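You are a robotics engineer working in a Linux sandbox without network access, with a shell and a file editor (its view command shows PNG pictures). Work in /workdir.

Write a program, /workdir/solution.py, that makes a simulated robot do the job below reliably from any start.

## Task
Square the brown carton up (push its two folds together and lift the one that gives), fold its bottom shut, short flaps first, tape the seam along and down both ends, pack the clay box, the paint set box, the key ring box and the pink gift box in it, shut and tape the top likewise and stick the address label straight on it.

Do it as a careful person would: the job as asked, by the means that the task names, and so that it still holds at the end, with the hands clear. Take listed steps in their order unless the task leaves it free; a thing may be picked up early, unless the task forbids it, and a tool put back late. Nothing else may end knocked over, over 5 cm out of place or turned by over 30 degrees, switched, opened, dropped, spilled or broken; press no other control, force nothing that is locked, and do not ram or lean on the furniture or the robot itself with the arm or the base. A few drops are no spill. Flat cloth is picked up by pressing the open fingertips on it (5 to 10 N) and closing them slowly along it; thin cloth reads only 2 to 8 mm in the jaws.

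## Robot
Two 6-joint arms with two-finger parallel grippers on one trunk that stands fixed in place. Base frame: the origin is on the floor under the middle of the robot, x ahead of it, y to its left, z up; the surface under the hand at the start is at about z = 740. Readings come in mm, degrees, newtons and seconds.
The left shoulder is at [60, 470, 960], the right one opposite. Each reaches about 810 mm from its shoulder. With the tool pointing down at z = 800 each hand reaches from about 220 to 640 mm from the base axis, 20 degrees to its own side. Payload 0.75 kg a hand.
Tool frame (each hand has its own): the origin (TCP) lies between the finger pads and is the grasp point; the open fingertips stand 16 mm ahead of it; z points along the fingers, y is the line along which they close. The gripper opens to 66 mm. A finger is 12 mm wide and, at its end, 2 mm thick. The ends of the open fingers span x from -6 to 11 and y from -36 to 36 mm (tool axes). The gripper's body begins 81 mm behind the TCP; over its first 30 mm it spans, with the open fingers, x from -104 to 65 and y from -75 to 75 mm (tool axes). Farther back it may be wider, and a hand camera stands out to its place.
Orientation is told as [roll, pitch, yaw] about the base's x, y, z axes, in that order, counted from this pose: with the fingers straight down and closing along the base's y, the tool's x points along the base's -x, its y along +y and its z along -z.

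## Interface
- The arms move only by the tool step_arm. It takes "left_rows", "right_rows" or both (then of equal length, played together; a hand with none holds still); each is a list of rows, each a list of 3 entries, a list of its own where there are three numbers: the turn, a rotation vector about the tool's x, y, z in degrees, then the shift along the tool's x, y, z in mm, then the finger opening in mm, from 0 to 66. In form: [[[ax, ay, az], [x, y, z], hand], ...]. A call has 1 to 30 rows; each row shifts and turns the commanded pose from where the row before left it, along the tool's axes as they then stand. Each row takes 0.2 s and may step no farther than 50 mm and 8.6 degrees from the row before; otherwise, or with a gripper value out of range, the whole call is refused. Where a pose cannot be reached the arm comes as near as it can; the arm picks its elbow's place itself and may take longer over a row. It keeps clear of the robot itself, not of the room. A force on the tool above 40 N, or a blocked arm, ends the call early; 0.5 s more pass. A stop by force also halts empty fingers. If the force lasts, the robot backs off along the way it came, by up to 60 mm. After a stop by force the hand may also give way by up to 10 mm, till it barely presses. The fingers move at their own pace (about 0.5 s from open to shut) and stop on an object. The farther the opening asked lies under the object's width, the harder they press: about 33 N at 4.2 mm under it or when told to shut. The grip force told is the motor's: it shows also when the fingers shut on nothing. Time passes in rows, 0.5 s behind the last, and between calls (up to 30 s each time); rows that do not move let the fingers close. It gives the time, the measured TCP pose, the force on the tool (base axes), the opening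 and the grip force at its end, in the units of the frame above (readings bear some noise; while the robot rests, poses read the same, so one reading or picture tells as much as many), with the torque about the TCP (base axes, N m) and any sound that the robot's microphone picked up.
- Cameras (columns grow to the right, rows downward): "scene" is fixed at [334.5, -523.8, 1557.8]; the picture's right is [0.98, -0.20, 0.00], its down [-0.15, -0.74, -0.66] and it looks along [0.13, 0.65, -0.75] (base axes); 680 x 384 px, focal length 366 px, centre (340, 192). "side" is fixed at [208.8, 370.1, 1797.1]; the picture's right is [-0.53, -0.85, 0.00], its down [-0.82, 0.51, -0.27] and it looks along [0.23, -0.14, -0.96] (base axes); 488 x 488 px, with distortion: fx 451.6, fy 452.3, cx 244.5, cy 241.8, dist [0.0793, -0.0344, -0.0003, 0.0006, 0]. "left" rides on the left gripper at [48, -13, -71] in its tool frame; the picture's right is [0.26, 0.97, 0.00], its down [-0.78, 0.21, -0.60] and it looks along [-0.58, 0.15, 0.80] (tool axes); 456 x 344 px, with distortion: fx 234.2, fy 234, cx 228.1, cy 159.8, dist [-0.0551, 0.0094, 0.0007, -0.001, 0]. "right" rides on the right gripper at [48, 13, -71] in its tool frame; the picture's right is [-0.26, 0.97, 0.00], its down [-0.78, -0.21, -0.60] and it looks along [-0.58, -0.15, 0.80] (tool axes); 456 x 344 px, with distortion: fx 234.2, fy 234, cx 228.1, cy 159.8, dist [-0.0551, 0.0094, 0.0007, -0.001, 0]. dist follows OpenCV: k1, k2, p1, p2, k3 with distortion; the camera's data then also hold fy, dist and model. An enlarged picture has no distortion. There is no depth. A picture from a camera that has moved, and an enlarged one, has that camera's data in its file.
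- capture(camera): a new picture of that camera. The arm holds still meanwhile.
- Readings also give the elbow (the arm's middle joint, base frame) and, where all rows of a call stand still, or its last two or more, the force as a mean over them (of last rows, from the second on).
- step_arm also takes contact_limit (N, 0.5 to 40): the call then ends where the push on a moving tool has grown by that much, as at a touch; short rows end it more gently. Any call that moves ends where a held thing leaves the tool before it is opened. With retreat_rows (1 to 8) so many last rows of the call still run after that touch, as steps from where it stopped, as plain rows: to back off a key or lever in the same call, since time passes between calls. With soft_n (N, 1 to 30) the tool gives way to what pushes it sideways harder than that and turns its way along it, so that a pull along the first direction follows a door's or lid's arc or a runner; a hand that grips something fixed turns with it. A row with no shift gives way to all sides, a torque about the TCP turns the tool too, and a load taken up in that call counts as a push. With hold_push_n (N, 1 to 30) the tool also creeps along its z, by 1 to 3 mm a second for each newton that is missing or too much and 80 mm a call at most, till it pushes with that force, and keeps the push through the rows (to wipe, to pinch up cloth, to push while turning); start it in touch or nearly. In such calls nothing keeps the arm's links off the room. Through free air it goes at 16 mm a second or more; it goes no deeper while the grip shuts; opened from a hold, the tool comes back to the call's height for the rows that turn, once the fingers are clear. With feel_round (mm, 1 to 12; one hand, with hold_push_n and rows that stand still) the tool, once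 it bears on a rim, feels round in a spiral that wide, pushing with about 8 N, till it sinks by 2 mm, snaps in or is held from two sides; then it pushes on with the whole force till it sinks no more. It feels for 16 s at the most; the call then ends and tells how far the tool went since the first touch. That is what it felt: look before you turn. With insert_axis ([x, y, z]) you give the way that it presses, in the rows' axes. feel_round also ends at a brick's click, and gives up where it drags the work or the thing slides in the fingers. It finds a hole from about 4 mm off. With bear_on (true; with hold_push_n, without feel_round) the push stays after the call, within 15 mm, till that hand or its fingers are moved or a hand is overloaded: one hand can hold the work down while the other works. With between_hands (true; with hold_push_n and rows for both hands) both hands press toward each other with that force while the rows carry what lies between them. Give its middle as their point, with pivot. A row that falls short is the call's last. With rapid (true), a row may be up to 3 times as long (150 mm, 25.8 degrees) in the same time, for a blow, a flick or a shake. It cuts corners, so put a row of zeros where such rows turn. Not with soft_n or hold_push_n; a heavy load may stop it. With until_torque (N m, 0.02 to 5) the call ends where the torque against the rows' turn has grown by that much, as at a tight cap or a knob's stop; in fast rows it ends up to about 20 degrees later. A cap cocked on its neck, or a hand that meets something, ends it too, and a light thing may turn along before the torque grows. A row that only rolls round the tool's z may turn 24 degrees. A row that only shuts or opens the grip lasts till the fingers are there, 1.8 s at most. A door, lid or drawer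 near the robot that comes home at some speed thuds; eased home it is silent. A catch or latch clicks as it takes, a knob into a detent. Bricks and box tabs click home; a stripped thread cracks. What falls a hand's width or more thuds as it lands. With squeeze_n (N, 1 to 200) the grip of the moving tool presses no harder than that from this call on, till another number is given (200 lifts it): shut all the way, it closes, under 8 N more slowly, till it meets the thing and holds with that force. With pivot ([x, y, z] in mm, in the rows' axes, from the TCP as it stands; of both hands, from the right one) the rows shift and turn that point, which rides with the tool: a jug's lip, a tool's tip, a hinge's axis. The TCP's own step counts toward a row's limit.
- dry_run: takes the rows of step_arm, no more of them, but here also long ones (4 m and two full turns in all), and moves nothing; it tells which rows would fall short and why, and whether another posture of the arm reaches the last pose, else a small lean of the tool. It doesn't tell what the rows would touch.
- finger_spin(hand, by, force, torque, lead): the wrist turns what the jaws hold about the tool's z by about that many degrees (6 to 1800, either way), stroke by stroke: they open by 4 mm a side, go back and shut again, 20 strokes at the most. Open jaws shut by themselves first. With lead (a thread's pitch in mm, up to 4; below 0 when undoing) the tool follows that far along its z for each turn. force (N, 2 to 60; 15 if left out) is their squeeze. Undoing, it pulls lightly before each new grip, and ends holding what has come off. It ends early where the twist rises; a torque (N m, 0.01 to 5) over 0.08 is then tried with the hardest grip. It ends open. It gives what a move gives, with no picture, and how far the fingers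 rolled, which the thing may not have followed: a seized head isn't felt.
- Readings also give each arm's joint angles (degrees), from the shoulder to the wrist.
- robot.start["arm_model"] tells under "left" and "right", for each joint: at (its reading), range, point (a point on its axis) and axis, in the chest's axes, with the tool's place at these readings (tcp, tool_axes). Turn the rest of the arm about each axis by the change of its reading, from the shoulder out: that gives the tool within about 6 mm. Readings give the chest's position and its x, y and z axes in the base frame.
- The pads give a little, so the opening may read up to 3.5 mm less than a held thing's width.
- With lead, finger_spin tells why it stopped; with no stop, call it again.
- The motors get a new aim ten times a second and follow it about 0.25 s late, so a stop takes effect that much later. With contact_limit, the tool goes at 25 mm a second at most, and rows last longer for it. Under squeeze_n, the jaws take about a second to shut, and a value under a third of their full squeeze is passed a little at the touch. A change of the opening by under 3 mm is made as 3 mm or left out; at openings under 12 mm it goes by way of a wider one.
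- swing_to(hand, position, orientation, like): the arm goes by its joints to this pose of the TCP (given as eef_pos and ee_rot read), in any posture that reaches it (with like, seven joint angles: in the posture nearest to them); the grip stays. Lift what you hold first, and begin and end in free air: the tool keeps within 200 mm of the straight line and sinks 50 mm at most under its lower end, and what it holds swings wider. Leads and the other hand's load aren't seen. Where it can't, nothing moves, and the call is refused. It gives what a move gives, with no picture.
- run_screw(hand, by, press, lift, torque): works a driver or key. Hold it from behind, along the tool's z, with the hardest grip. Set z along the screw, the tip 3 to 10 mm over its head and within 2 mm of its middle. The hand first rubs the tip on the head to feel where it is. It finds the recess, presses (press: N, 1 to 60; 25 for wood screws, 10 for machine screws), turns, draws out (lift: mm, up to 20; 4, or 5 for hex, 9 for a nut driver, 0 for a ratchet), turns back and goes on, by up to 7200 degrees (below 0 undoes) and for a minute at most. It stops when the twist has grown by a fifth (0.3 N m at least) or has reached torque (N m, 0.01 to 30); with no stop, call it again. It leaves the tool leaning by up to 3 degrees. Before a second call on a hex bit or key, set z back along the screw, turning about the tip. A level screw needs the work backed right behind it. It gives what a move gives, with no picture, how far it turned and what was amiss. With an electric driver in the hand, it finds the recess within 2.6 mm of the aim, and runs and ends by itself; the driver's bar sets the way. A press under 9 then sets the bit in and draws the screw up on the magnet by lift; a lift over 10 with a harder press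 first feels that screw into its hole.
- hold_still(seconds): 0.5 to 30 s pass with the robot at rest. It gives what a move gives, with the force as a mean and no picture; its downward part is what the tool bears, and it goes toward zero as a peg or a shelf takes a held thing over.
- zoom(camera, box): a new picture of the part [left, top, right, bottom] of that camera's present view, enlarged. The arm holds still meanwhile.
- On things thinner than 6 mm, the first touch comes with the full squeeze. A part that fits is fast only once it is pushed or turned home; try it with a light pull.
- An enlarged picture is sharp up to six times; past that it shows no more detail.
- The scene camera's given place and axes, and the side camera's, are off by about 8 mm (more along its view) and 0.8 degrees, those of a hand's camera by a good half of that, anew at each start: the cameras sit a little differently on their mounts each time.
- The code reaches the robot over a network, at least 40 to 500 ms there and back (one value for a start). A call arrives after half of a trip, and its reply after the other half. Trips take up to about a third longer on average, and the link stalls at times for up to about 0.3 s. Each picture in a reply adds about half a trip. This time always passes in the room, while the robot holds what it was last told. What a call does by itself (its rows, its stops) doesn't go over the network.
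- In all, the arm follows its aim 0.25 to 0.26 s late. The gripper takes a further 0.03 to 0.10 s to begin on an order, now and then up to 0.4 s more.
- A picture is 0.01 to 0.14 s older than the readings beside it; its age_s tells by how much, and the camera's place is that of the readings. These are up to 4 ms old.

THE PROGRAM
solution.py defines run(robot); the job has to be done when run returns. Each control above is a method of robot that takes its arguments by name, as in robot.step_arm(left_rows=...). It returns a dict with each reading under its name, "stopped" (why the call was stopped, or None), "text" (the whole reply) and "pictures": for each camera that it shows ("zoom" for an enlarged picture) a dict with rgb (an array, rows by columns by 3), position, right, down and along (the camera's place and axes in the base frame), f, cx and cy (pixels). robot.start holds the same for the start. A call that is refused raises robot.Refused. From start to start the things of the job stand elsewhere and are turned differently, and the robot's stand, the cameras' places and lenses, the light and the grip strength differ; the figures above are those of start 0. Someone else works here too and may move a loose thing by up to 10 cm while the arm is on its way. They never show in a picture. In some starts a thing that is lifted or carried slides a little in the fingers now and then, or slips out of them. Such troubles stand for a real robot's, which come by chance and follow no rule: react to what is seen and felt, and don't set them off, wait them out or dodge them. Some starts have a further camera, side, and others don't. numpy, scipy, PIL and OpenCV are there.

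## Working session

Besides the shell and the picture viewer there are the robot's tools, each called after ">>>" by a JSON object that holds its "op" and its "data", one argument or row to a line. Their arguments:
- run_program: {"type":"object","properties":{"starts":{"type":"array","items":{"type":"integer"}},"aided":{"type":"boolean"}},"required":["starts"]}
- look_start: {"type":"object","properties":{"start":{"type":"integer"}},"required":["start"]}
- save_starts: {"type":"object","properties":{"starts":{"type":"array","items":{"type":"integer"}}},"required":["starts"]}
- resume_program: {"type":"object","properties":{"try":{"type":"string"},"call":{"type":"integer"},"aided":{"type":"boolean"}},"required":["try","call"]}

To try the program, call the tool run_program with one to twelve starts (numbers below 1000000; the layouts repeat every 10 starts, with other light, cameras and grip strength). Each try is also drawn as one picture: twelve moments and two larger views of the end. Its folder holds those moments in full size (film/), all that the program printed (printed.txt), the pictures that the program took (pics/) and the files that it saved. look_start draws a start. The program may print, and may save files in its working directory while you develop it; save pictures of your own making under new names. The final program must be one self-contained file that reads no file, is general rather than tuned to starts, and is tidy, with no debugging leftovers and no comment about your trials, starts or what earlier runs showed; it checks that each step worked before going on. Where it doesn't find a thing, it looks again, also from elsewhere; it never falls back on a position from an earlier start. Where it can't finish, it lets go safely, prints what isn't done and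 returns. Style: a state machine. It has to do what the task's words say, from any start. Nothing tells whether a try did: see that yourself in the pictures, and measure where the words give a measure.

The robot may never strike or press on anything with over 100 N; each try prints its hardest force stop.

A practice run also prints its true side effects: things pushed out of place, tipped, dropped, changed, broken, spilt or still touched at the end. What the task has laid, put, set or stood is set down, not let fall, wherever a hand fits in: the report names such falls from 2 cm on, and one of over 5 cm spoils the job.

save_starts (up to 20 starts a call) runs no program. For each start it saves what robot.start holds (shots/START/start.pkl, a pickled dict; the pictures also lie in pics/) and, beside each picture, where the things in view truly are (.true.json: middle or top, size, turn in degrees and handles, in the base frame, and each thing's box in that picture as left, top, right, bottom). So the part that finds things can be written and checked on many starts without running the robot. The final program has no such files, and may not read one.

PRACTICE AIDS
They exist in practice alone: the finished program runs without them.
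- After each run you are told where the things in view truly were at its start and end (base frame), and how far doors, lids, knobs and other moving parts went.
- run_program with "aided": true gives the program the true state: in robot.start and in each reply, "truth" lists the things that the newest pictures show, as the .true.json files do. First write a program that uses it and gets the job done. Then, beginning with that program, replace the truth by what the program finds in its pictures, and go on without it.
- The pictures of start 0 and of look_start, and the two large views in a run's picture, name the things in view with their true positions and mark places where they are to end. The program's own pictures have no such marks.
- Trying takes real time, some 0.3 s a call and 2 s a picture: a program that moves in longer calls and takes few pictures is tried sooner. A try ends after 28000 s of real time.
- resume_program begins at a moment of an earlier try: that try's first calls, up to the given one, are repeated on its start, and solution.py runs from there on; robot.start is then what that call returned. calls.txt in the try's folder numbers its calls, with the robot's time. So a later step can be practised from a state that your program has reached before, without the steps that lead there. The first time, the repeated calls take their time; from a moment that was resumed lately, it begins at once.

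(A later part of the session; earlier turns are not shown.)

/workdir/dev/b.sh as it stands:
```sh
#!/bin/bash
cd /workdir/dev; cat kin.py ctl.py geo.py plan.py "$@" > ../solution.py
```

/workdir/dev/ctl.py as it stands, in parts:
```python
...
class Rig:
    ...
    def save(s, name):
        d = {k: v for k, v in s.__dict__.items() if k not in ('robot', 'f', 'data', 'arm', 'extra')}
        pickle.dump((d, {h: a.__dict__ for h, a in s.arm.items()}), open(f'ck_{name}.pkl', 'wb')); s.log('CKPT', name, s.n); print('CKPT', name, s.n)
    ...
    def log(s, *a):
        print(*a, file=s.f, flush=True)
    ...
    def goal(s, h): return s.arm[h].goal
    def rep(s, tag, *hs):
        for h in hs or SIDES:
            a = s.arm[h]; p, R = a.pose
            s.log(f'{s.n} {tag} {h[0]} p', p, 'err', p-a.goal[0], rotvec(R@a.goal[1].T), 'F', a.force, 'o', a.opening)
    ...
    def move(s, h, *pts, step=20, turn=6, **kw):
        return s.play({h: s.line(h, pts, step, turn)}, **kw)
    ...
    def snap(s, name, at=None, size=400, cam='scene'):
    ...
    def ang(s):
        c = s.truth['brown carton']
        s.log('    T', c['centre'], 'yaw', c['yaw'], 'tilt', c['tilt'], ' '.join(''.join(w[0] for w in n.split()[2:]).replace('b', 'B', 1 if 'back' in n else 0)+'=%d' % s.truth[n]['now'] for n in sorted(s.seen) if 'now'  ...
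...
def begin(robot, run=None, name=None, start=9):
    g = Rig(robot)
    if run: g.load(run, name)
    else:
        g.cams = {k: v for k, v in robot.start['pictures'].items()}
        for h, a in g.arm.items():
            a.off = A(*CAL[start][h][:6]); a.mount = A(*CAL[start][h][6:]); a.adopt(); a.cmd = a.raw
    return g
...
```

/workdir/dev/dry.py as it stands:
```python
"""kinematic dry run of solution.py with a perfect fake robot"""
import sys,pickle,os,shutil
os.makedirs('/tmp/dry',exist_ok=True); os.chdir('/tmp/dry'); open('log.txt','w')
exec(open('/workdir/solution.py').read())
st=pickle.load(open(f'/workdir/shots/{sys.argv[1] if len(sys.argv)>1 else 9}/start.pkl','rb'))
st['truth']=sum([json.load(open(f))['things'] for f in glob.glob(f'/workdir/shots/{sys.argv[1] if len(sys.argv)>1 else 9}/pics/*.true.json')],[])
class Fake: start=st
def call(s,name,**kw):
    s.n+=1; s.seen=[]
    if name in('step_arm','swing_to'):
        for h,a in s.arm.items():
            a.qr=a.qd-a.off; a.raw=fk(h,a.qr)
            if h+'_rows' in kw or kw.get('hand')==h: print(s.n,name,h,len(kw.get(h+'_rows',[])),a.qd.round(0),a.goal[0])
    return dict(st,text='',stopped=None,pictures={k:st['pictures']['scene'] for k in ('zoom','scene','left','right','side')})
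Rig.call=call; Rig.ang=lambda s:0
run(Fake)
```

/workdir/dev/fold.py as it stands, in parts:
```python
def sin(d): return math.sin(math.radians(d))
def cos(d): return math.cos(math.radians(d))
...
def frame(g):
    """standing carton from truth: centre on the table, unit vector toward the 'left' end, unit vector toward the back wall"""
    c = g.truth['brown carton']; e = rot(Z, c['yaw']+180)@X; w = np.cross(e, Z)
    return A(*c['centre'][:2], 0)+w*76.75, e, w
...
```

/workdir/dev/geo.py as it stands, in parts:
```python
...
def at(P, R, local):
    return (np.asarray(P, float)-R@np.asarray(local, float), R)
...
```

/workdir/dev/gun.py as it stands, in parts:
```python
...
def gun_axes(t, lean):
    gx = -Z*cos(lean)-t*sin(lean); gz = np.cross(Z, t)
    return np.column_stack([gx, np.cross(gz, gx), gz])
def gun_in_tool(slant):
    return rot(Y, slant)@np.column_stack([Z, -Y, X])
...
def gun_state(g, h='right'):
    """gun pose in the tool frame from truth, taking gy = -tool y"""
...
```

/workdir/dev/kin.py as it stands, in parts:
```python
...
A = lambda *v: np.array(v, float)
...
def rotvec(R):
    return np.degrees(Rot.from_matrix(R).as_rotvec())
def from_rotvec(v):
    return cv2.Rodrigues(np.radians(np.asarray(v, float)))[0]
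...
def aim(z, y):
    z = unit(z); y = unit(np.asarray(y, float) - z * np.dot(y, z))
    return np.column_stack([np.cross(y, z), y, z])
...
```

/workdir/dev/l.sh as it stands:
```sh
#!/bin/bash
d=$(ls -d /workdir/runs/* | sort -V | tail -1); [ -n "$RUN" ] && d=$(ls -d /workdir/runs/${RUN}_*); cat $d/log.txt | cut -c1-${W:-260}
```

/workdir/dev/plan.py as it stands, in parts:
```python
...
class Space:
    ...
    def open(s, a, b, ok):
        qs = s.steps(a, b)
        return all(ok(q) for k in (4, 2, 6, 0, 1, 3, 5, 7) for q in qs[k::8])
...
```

View /workdir/pics/m.png

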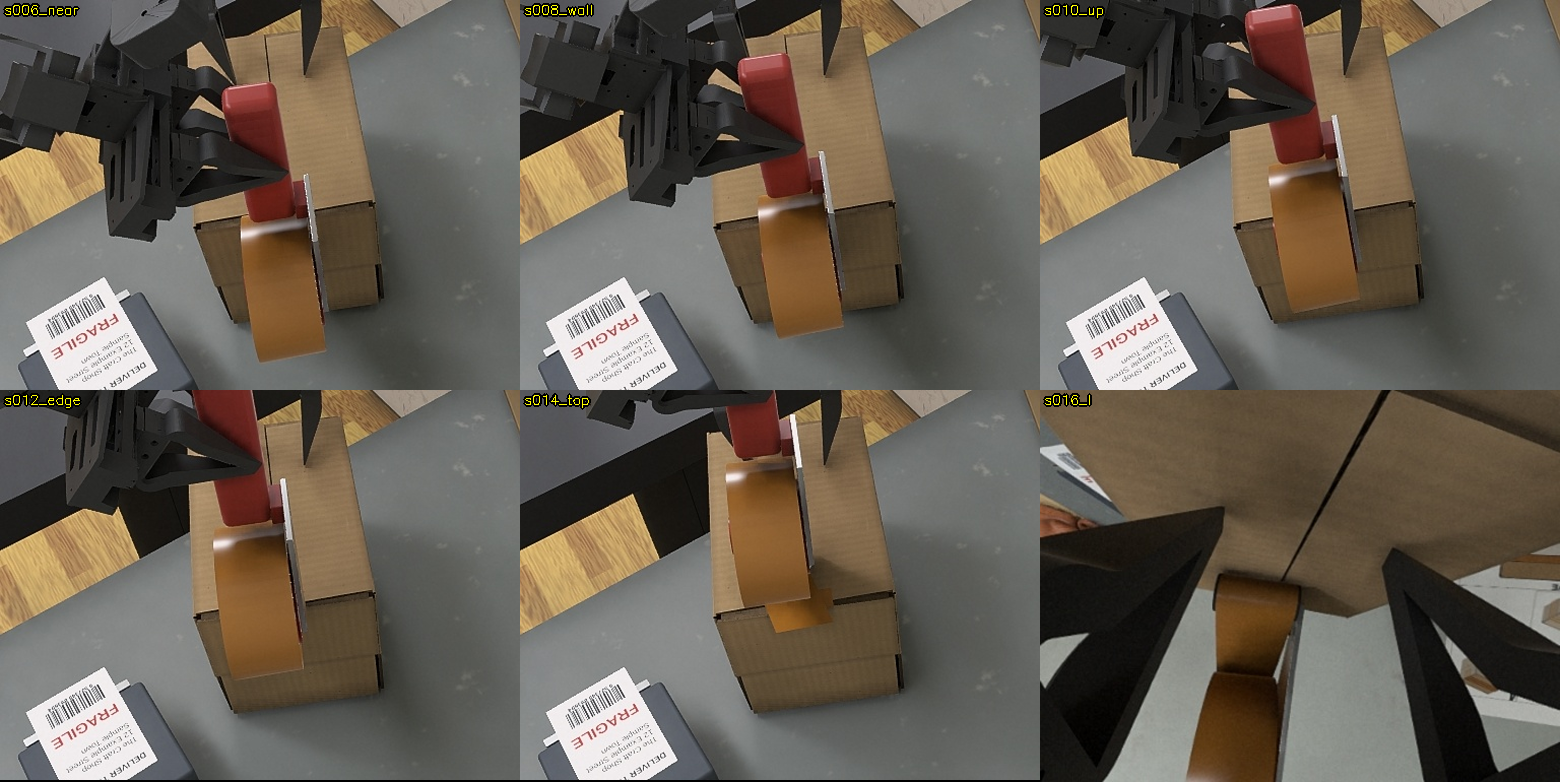

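```bash
cd /workdir/dev
cat > t33.py <<'E'
def run(robot):
    g = begin(robot, '048', 'top'); a = g.arm['right']
    g.call('hold_still', seconds=.5); g.snap('s', cam='side'); O, e, w = frame(g); t = e; O = O-t*3
    Gt = gun_in_tool(53); Ot = Z*12-Gt@A(-225, 33.5, -10)
    def pose(s, z, lean):
        R = gun_axes(t, lean)@Gt.T
        return (O+t*s+Z*(920.5+z)-R@Ot, R)
    def look(n):
        g.rep(n); g.snap(n, O+Z*930, 480, cam='side'); g.ang(); g.call('hold_still', seconds=.5); o, _ = gun_state(g); p, R = g.pose('right'); c = p+R@o-O
        g.log('    roller s %.1f w %.1f z %.1f' % (c@t, c@w, c[2]-920.5))
    look('start')
    RL = g.goal('left')[1]; s = np.sign(RL[:, 1]@w); R2 = aim(-Z*cos(45)-w*sin(45), RL[:, 1]); v = rotvec(R2@RL.T)
    g.move('left', *[at(O+t*(38-28*k)+w*(33+22*k)+Z*921, from_rotvec(v*k)@RL, (0, s*33*(1-k), 16))+(66*(1-k),) for k in np.linspace(0, 1, 11)[1:]]); look('aside')
    F = t*6-Z*5
    g.move('right', pose(0, 12, 10)+(0, F), pose(60, 12, 30), step=8, turn=3); look('mid')
    g.move('right', pose(113.5, 12, 48), step=8, turn=3); look('end')
    g.save('end')
    g.move('right', *[pose(113.5+12*sin(k), 12*cos(k), 48+k/90*12)+(0, 6*(t*cos(k)-Z*sin(k))-5*(Z*cos(k)+t*sin(k))) for k in (22, 45, 68, 90)], pose(125.5, -55, 60), step=5, turn=3); look('down')
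    g.snap('l', cam='left')
    g.save('down')
    for lean in (50, 40, 30):
        g.move('right', pose(125.5, -55, lean), turn=3); look(f'cut{lean}')
    g.save('cut')
    g.move('right', pose(150, -50, 30)+(0, t*0), step=5); look('off')
    g.snap('scene', O+Z*880, 400)
E
./b.sh fold.py gun.py t33.py; python3 dry.py 9
```

```text
219 step_arm left 10 [34. 41. 63. 47. 75. -5.] [442.4  47.7 932.3]
222 step_arm right 29 [ 75.  11.  77. -39.  45.  12.] [ 290.3   48.5 1150.4]
225 step_arm right 16 [ 93.  22.  73. -65.  59.  26.] [ 185.5   99.6 1112.8]
CKPT end 227
228 step_arm right 27 [ 99.  34.  76. -80.  64.  39.] [ 144.   119.9 1010.6]
CKPT down 231
232 step_arm right 4 [ 95.  27.  79. -73.  58.  39.] [ 169.2  107.6 1040.4]
235 step_arm right 4 [ 90.  20.  82. -64.  51.  37.] [ 198.6   93.2 1064.9]
238 step_arm right 4 [ 84.  15.  84. -53.  44.  32.] [ 231.4   77.2 1083.4]
CKPT cut 240
241 step_arm right 6 [ 87.  17.  80. -53.  47.  33.] [ 209.4   88.  1088.4]
```

>>> {"op": "resume_program", "data": {
  "try": "runs/048_start9",
  "call": 214,
  "aided": true
}}

```text
start 9: the program ran to its end; ended at 366 s after 30 calls; force stops 0; side effects: carton back bottom is still touched; ca gun is still touched; picture: runs/049_start9/film.png
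truly, at the start (base frame, mm): brown carton middle [430.0, 100.0, 742.0], turned -90.0 degrees; clay box middle [344.0, 476.0, 765.0], turned 67.0 degrees; brown carton inside top [385.0, 100.0, 818.0], turned -90.0 degrees; paint set box middle [415.0, 441.0, 763.0], turned 60.0 degrees; key ring box middle [487.0, 406.0, 761.0], turned 70.0 degrees; pink gift box middle [559.0, 371.0, 767.0], turned 57.0 degrees; address label middle [469.0, -250.0, 815.0], turned -90.0 degrees; brown carton back bottom flap middle [341.0, -50.0, 751.0], turned to 0.0 degrees (shut 90.0, open 0.0); brown carton back wall middle [430.0, -50.0, 751.0], turned to 178.0 degrees (shut 90.0, open 0.0); brown carton front bottom flap middle [341.0, 100.0, 742.0], turned to 0.0 degrees (shut 90.0, open 0.0); brown carton left bottom flap middle [345.0, 135.0, 748.0], turned to 0.0 degrees (shut 90.0, open 0.0); order ware board middle [449.0, 419.0, 744.0], turned 64.0 degrees; brown carton left wall middle [430.0, 135.0, 748.0], turned to 2.0 degrees (shut 90.0, open 0.0); door lever middle [89.0, 671.0, 1021.0], turned to -0.0 degrees (shut 0.0, open 40.0); brown carton back top flap middle [519.0, -50.0, 751.0], turned to 0.0 degrees (shut 90.0, open 0.0); brown carton front top flap middle [519.0, 100.0, 742.0], turned to 0.0 degrees (shut 90.0, open 0.0)
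truly, at the end (base frame, mm): brown carton middle [402.0, -80.0, 866.0], turned -27.0 degrees; clay box middle [344.0, 476.0, 765.0], turned 67.0 degrees; brown carton inside top [437.0, -12.0, 911.0], turned -27.0 degrees; paint set box middle [415.0, 441.0, 763.0], turned 60.0 degrees; key ring box middle [487.0, 406.0, 761.0], turned 70.0 degrees; pink gift box middle [559.0, 371.0, 767.0], turned 57.0 degrees; address label middle [469.0, -250.0, 815.0], turned -90.0 degrees; brown carton back bottom flap middle [461.0, 19.0, 917.0], turned to 90.5 degrees (shut 90.0, open 0.0); brown carton left bottom flap middle [374.0, 19.0, 909.0], turned to 96.7 degrees (shut 90.0, open 0.0); brown carton back wall middle [479.0, 53.0, 866.0], turned to 92.6 degrees (shut 90.0, open 0.0); brown carton front bottom flap middle [420.0, -46.0, 917.0], turned to 89.7 degrees (shut 90.0, open 0.0); brown carton left wall middle [341.0, 38.0, 866.0], turned to 87.4 degrees (shut 90.0, open 0.0); brown carton right bottom flap middle [507.0, -46.0, 908.0], turned to 97.4 degrees (shut 90.0, open 0.0); red tape gun middle [256.0, 57.0, 1011.0], turned -28.0 degrees; brown carton back top flap middle [477.0, 49.0, 778.0], turned to 6.2 degrees (shut 90.0, open 0.0); brown carton right wall middle [540.0, -65.0, 866.0], turned to 87.4 degrees (shut 90.0, open 0.0)
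truly, parts that move: brown carton back bottom flap turns from 90 (shut) to 0 (open) degrees: 0 at the start, 0 to 90.5 on the way, 90.5 at the end; brown carton back wall turns from 90 (shut) to 0 (open) degrees: 178 at the start, 92.6 to 178 on the way, 92.6 at the end; brown carton front bottom flap turns from 90 (shut) to 0 (open) degrees: 0 at the start, 0 to 90.5 on the way, 89.7 at the end; brown carton left bottom flap turns from 90 (shut) to 0 (open) degrees: 0 at the start, 0 to 96.8 on the way, 96.7 at the end; brown carton left wall turns from 90 (shut) to 0 (open) degrees: 2 at the start, 2 to 87.4 on the way, 87.4 at the end; door lever turns from 0 (shut) to 40 (open) degrees: -0 at the start, -0 to -0 on the way, -0 at the end; brown carton back top flap turns from 90 (shut) to 0 (open) degrees: 0 at the start, 0 to 6.2 on the way, 6.2 at the end; brown carton front top flap turns from 90 (shut) to 0 (open) degrees: 0 at the start, 0 to 0 on the way, 0 at the end
CKPT end 227
CKPT down 231
CKPT cut 240
```

```bash
cd /workdir/dev; ./l.sh; python3 mos.py 4 420 's0*.jpg'
```

```text
216 start l p [380.    3.8 933. ] err [ 0.  -1.6 -1.1] [ 0.1 -0.2 -0.2] F [-1.6  0.8 17.9] o 64.8
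216 start r p [ 486.   -47.4 1164.4] err [-2.5  1.4 -0.1] [-0.1  0.6 -0.1] F [8.2 6.7 1.7] o 21.7
    T [386.0, -84.0, 866.0] yaw -26.0 tilt 90 Bbf=90 Bw=92 fbf=90 lbf=96 ltf=0 lw=87 rbf=97 rw=87
    gun slant 55.5 inplane -0.2 pivot in gun [-226.5   35.6  -10.3] open 21.7 roller [448.4 -43.7 930.6] gz [-0.44, -0.9, 0.05] seen
    roller s -35.5 w -13.2 z 10.1
  NOTE 219 heard: snap, rip
219 aside l p [424.1  33.4 928. ] err [-18.3 -14.2  -4.3] [ 0.6  1.  -2.2] F [-13.    4.7  12.9] o 0.0
219 aside r p [ 486.5  -47.5 1164. ] err [-2.   1.4 -0.5] [-0.1  0.5 -0.3] F [8.2 7.  1.6] o 21.7
    T [397.0, -85.0, 866.0] yaw -27.0 tilt 90 Bbf=90 Btf=2 Bw=92 fbf=89 lbf=96 lw=87 rbf=97 rw=87
    gun slant 54.3 inplane -0.4 pivot in gun [-227.6   35.4  -11. ] open 21.7 roller [450.9 -39.3 930.6] gz [-0.44, -0.9, 0.03] seen
    roller s -35.7 w -8.2 z 10.1
  NOTE 222 heard: rip, rip, rip, rip
222 mid l p [425.2  34.6 927.8] err [-17.2 -13.1  -4.5] [ 0.5  1.  -2.3] F [-6.1  1.8 13.7] o 0.0
222 mid r p [ 276.7   54.7 1151. ] err [-13.6   6.1   0.7] [0.  0.4 1.8] F [ 0.  -4.5  1.2] o 21.7
    T [397.0, -85.0, 866.0] yaw -27.0 tilt 90 Bbf=90 Btf=2 Bw=92 fbf=89 lbf=96 lw=87 rbf=97 rw=87
    gun slant 53.9 inplane 0.9 pivot in gun [-226.3   36.8  -13.2] open 21.7 roller [352.9  12.  931.5] gz [-0.42, -0.91, 0.02] seen
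    roller s 74.9 w -4.9 z 11.0
  NOTE 225 heard: rip
225 end l p [427.7  36.1 928.1] err [-14.7 -11.5  -4.3] [ 0.3  0.9 -2. ] F [-6.3  1.5 12.3] o 0.0
225 end r p [ 168.6  102.6 1102. ] err [-17.    2.9 -10.8] [1.2 3.5 0.1] F [  2.3 -12.2  -6.2] o 21.7
    T [400.0, -83.0, 866.0] yaw -27.0 tilt 90 Bbf=90 Btf=4 Bw=92 fbf=89 lbf=96 lw=87 rbf=97 rw=87
    gun slant 52.6 inplane -0.9 pivot in gun [-226.4   36.2  -15.2] open 21.7 roller [286.9  39.7 908.6] gz [-0.43, -0.9, 0.0] seen
    roller s 146.3 w -9.1 z -11.9
CKPT end 227
228 down l p [433.3  39.8 927.3] err [-9.1 -7.9 -5. ] [ 0.1  0.9 -1.5] F [-7.3  3.5 11.2] o 0.0
228 down r p [ 156.7  114.6 1002.4] err [12.7 -5.3 -8.2] [ 1.   1.8 -3.2] F [-0.4  1.2 -0.8] o 21.9
    T [402.0, -80.0, 866.0] yaw -27.0 tilt 90 Bbf=90 Btf=6 Bw=92 fbf=89 lbf=96 lw=87 rbf=97 rw=87
    gun slant 52.5 inplane -1.2 pivot in gun [-225.7   35.2  -14.8] open 21.9 roller [309.   25.9 845.4] gz [-0.48, -0.88, -0.01] seen
    roller s 120.3 w -11.8 z -75.1
CKPT down 231
232 cut50 l p [433.3  39.8 927.3] err [-9.1 -7.9 -5. ] [ 0.1  0.9 -1.5] F [-7.6  3.7 12.3] o 0.0
232 cut50 r p [ 180.2  103.8 1029.7] err [ 11.   -3.8 -10.7] [ 0.1  1.3 -2.8] F [-1.8 14.7 -6. ] o 21.9
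    T [402.0, -80.0, 866.0] yaw -27.0 tilt 90 Bbf=90 Btf=6 Bw=92 fbf=89 lbf=96 lw=87 rbf=97 rw=87
    gun slant 52.7 inplane -0.8 pivot in gun [-226.5   35.1  -14.6] open 21.9 roller [309.4  26.1 846.9] gz [-0.48, -0.88, 0.01] seen
    roller s 120.1 w -11.3 z -73.6
235 cut40 l p [433.3  39.8 927.3] err [-9.1 -7.9 -5. ] [ 0.1  0.9 -1.5] F [-7.2  2.1 11.7] o 0.0
235 cut40 r p [ 210.1   89.5 1052.4] err [ 11.5  -3.7 -12.5] [-0.6  1.1 -2.8] F [-1.1 14.2 -5.5] o 21.9
    T [402.0, -80.0, 866.0] yaw -27.0 tilt 90 Bbf=90 Btf=6 Bw=92 fbf=89 lbf=96 lw=87 rbf=97 rw=87
    gun slant 52.4 inplane -1.2 pivot in gun [-226.1   35.1  -14.3] open 21.9 roller [309.2  28.4 847.5] gz [-0.47, -0.88, 0.01] seen
    roller s 121.3 w -9.4 z -73.0
238 cut30 l p [433.6  39.6 927.8] err [-8.8 -8.1 -4.5] [ 0.   0.8 -1.5] F [-7.   2.7 11.6] o 0.0
238 cut30 r p [ 234.    75.6 1073.2] err [  2.6  -1.7 -10.2] [-0.2  1.5 -2. ] F [-1.9 13.3 -3.4] o 21.9
    T [402.0, -80.0, 866.0] yaw -27.0 tilt 90 Bbf=90 Btf=6 Bw=92 fbf=89 lbf=96 lw=87 rbf=97 rw=87
    gun slant 52.9 inplane -0.6 pivot in gun [-226.9   36.2  -13.7] open 21.9 roller [300.6  31.4 849.4] gz [-0.47, -0.88, 0.02] seen
    roller s 130.4 w -10.5 z -71.1
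CKPT cut 240
241 off l p [434.3  40.2 927.8] err [-8.1 -7.4 -4.5] [ 0.   0.8 -1.4] F [-5.7  1.8 11.5] o 0.0
241 off r p [ 208.7   86.9 1086.8] err [-0.8 -1.1 -1.6] [ 0.6  1.6 -1.3] F [  0.8 -12.4  -6.6] o 21.9
    T [402.0, -80.0, 866.0] yaw -27.0 tilt 90 Bbf=90 Btf=6 Bw=92 fbf=89 lbf=96 lw=87 rbf=97 rw=87
    gun slant 53.3 inplane -1.0 pivot in gun [-228.    36.1  -14.1] open 21.9 roller [273.4  46.9 862.1] gz [-0.46, -0.89, 0.01] seen
    roller s 161.6 w -8.4 z -58.4
/workdir/runs/049_start9 12 (1260, 1680, 3)
```

View /workdir/pics/m.png

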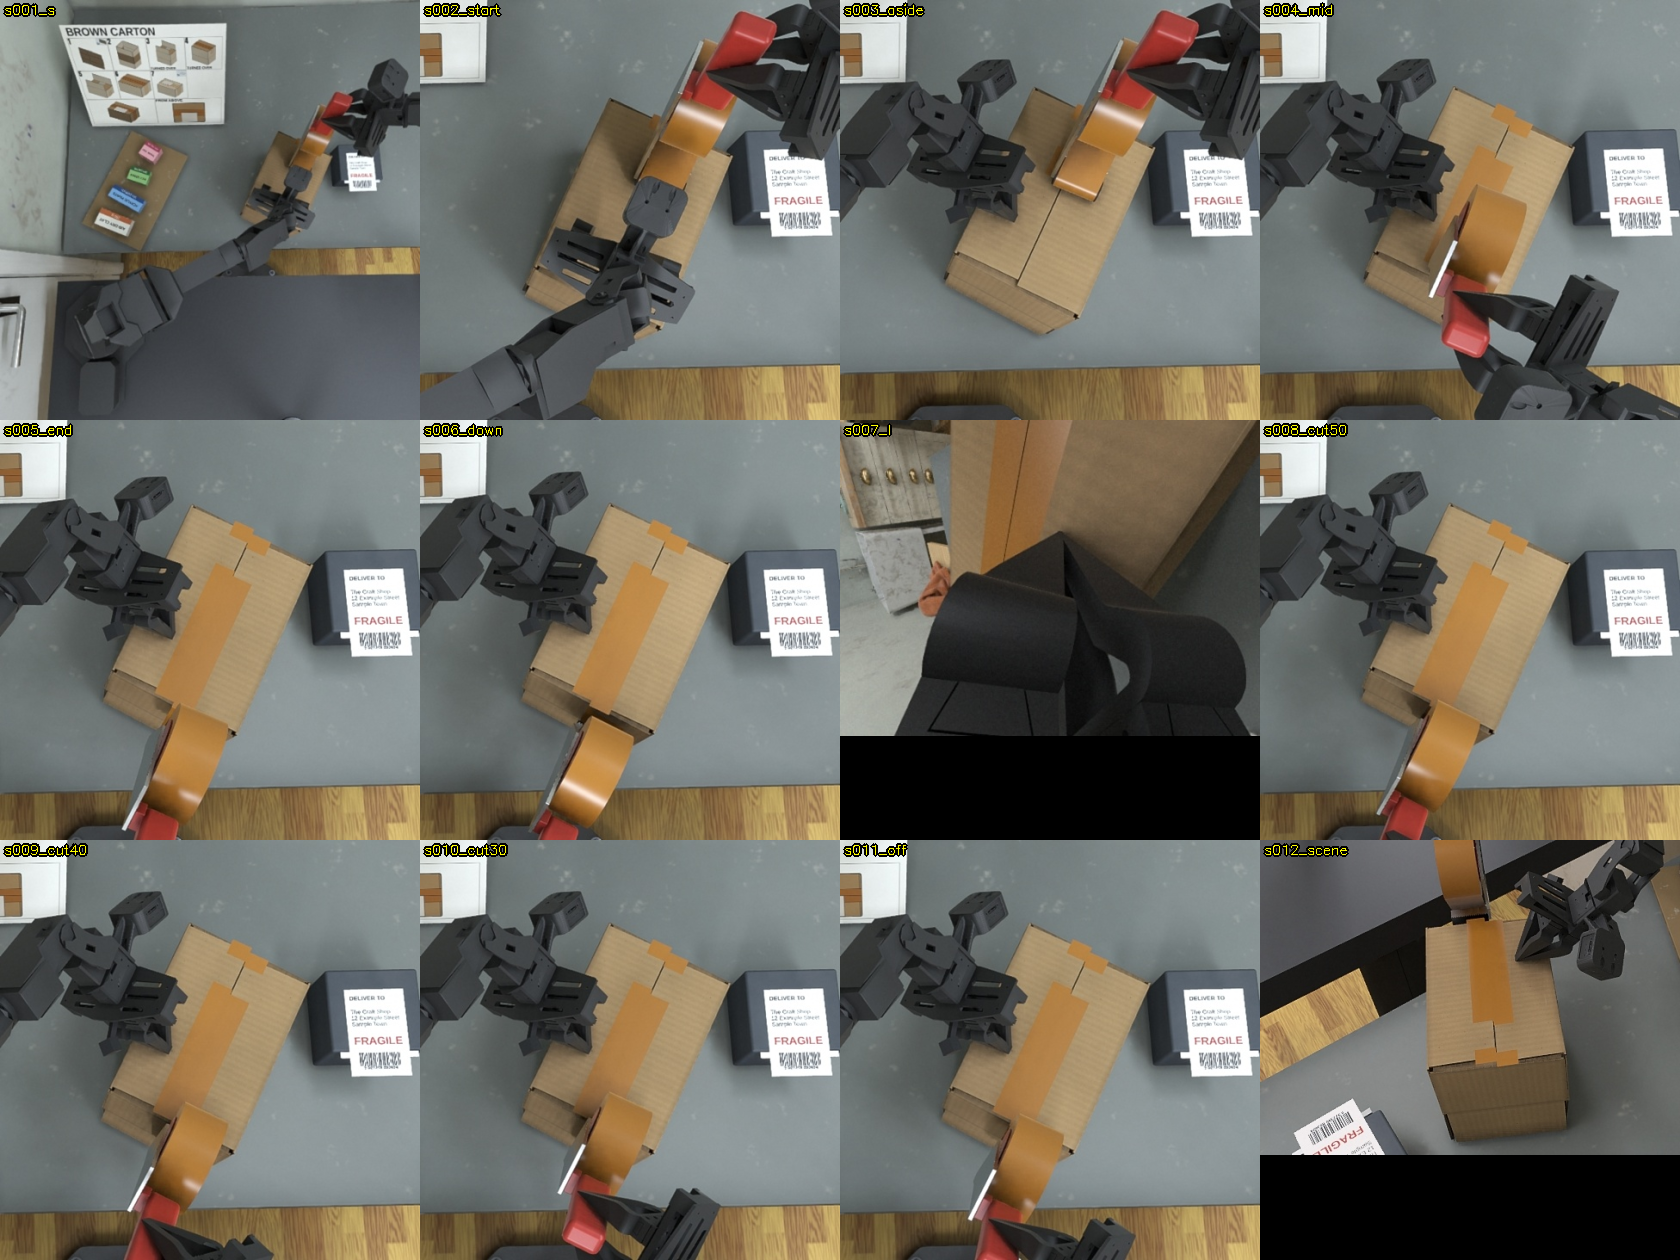

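```bash
cd /workdir/runs; python3 - <<'E'
import cv2,numpy as np,glob
def crop(f,b,s=560): 
    im=cv2.imread(glob.glob(f)[0]); H,W=im.shape[:2]; return cv2.resize(im[int(b[1]*H):int(b[3]*H),int(b[0]*W):int(b[2]*W)],(s,s),interpolation=cv2.INTER_CUBIC)
a=[crop('048*/s014*',(.35,.35,.8,.8)),crop('049*/s012*',(.3,.5,.85,1)),crop('049*/s012*',(.3,0,.8,.6)),crop('049*/s004*',(.35,.15,.75,.55)),crop('049*/s005*',(.25,.55,.65,.95)),crop('049*/s006*',(.25,.55,.65,.95))]
cv2.imwrite('/workdir/pics/m.png',np.vstack([np.hstack(a[:3]),np.hstack(a[3:])]))
E
```

```text
(no output)
```

View /workdir/pics/m.png

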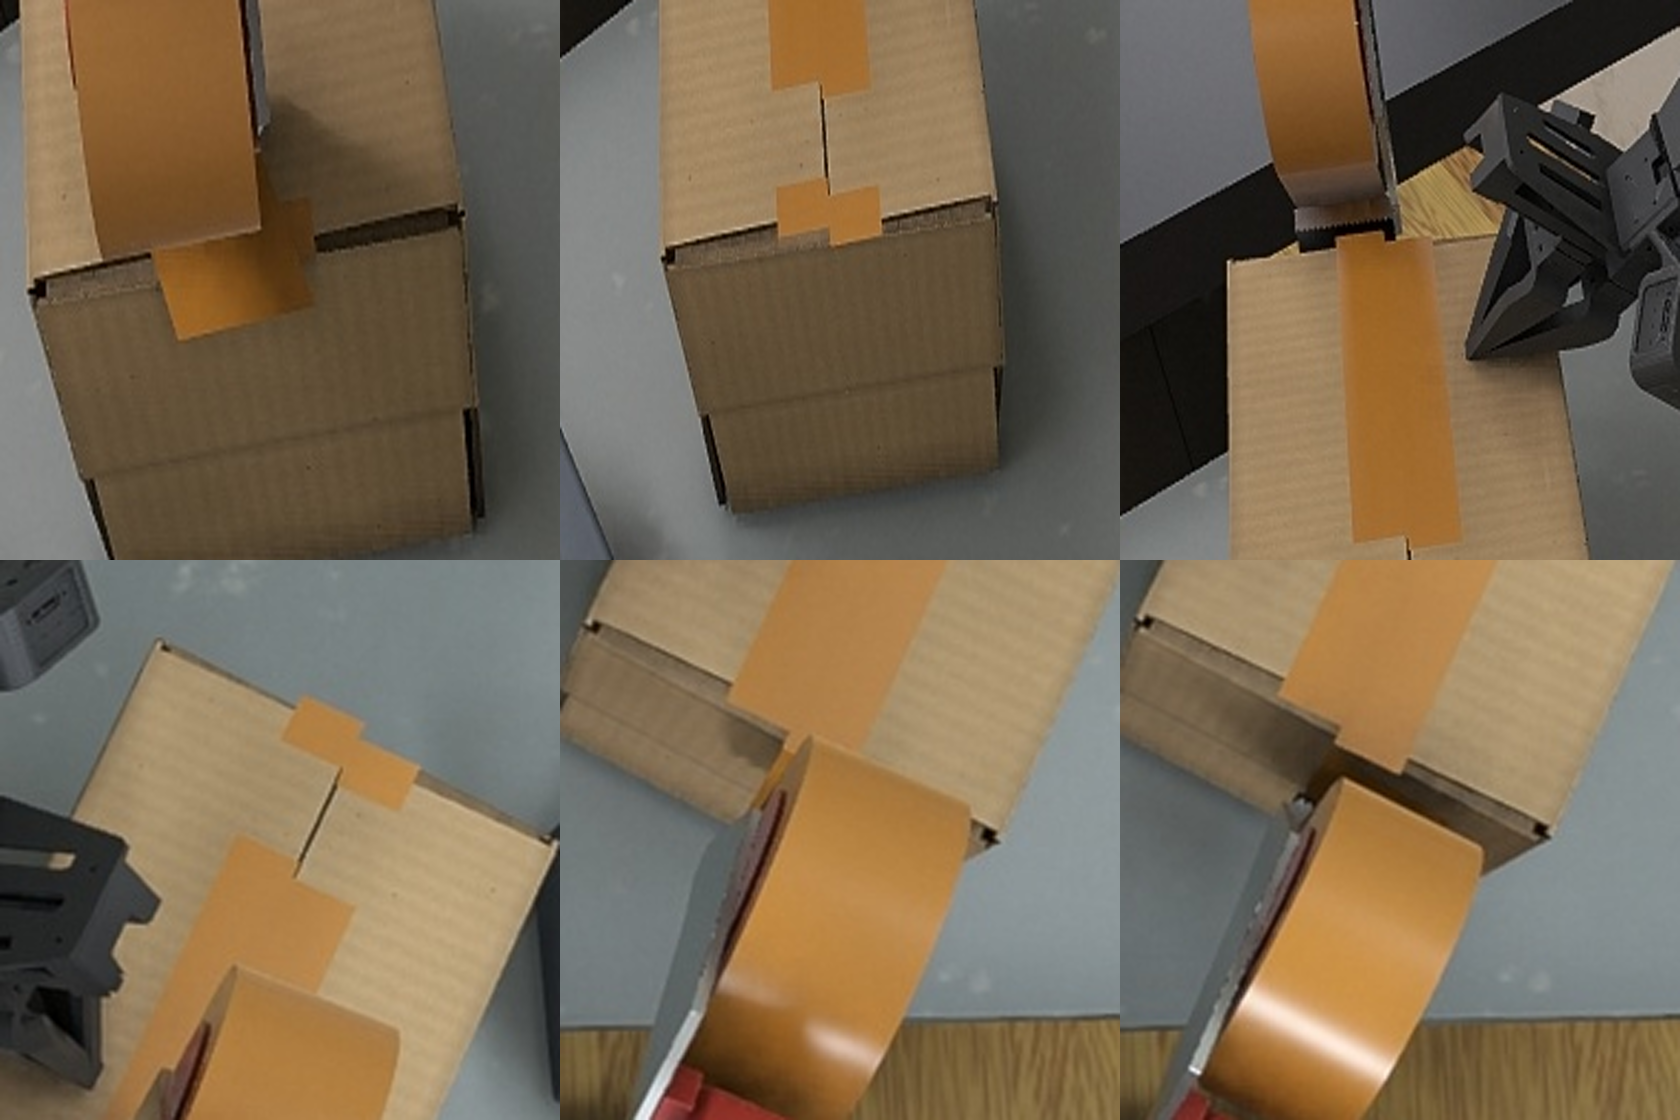

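```bash
cd /workdir/dev
cat > tt.py <<'E'
class T:
    def __init__(s, g, ds=-3):
        s.g = g; g.snap('s', cam='side'); os.remove(f's{g.k:03d}_s.jpg'); O, s.t, s.w = frame(g); s.O = O+s.t*ds
        s.Gt = gun_in_tool(53); s.Ot = Z*12-s.Gt@A(-225, 34.5, -10); g.arm['right'].point = s.Ot
    def pose(s, x, z, lean, w=0):
        R = gun_axes(s.t, lean)@s.Gt.T
        return (s.O+s.t*x+s.w*w+Z*(920.5+z)-R@s.Ot, R)
    def look(s, n, at=-100, size=260, cam='scene'):
        g = s.g; g.call('hold_still', seconds=.5); g.snap(n, cam='side'); os.remove(f's{g.k:03d}_{n}.jpg')
        f = g.f; g.f = open(os.devnull, 'w'); o, Gt = gun_state(g); g.f = f; p, R = g.pose('right'); c = p+R@o-s.O; gx = (R@Gt)[:, 0]
        g.log(g.n, n, 'roller s %.1f w %.1f z %.1f lean %.1f' % (c@s.t, c@s.w, c[2]-920.5, math.degrees(math.atan2(-gx@s.t, -gx[2]))), 'err', np.array([s.t, s.w, Z])@(p-g.goal('right')[0]), 'carton', g.truth['brown carton']['centre'])
        g.snap(n, s.O+s.t*at+Z*900, size, cam=cam)
E
cat > t34.py <<'E'
def run(robot):
    g = begin(robot, '048', 'near'); k = T(g); t = k.t; P = k.pose
    mv = lambda *w, **kw: g.move('right', *w, **dict(dict(step=4, turn=2), **kw))
    mv(P(-125.5, -50, 0, 4)+(0, t*9)); k.look('press')
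    mv(P(-125.5, -12, 0, 4)); k.look('up')
    mv(P(-150, -12, 0, 4)+(0, t*0), P(-150, 30, 10, 4), P(-140, 90, 20, 4)); k.look('away')
    g.snap('l', cam='left')
    mv(P(-150, 30, 10, 4), P(-150, -30, 0, 4), step=10)
    for lean in (-10, -20):
        try: mv(P(-140, -50, lean, 4), P(-125.5, -50, lean, 4)+(0, t*9))
        except Unreachable as e: g.log(e); break
        k.look(f'press{lean}')
        mv(P(-125.5, -12, lean, 4)); k.look('up')
        mv(P(-150, -12, 0, 4)+(0, t*0), P(-150, 30, 10, 4), P(-140, 90, 20, 4)); k.look('away')
        mv(P(-150, 30, 10, 4), P(-150, -30, 0, 4), step=10)
E
./b.sh fold.py gun.py tt.py t34.py; python3 dry.py 9; tail -2 /tmp/dry/log.txt
```

```text
203 step_arm right 5 [ 29.  30.  53.  34.  54. -44.] [ 568.1  -82.5 1102.7]
207 step_arm right 10 [ 29.  33.  42.  31.  62. -39.] [ 568.1  -82.5 1140.7]
211 step_arm right 30 [ 36.  29.  36.  17.  64. -36.] [ 536.6  -67.2 1205.6]
212 step_arm right 12 [ 41.  28.  31.   8.  66. -33.] [ 507.9  -53.1 1240.5]
217 step_arm right 16 [ 27.  36.  39.  33.  62. -41.] [ 590.1  -93.2 1122.7]
218 step_arm right 15 [ 24.  43.  34.  40.  67. -39.] [ 603.9 -100.  1093.2]
214 away roller s -138.7 w -3.6 z -60.0 lean -1.1 err [ 0.  0. -0.] carton [386.0, -84.0, 866.0]
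220 press-10 roller s -138.7 w -4.2 z -60.0 lean -1.1 err [-0.  0. -0.] carton [386.0, -84.0, 866.0]Traceback (most recent call last):
  File "/workdir/dev/dry.py", line 16, in <module>
    run(Fake)
    ~~~^^^^^^
  File "<string>", line 411, in run
  File "<string>", line 401, in <lambda>
  File "<string>", line 168, in move
  File "<string>", line 150, in play
  File "<string>", line 105, in row
  File "<string>", line 99, in solve
Unreachable: right [ 603.9 -100.  1119.8] [ 0.3  0.8 -0.6]
```

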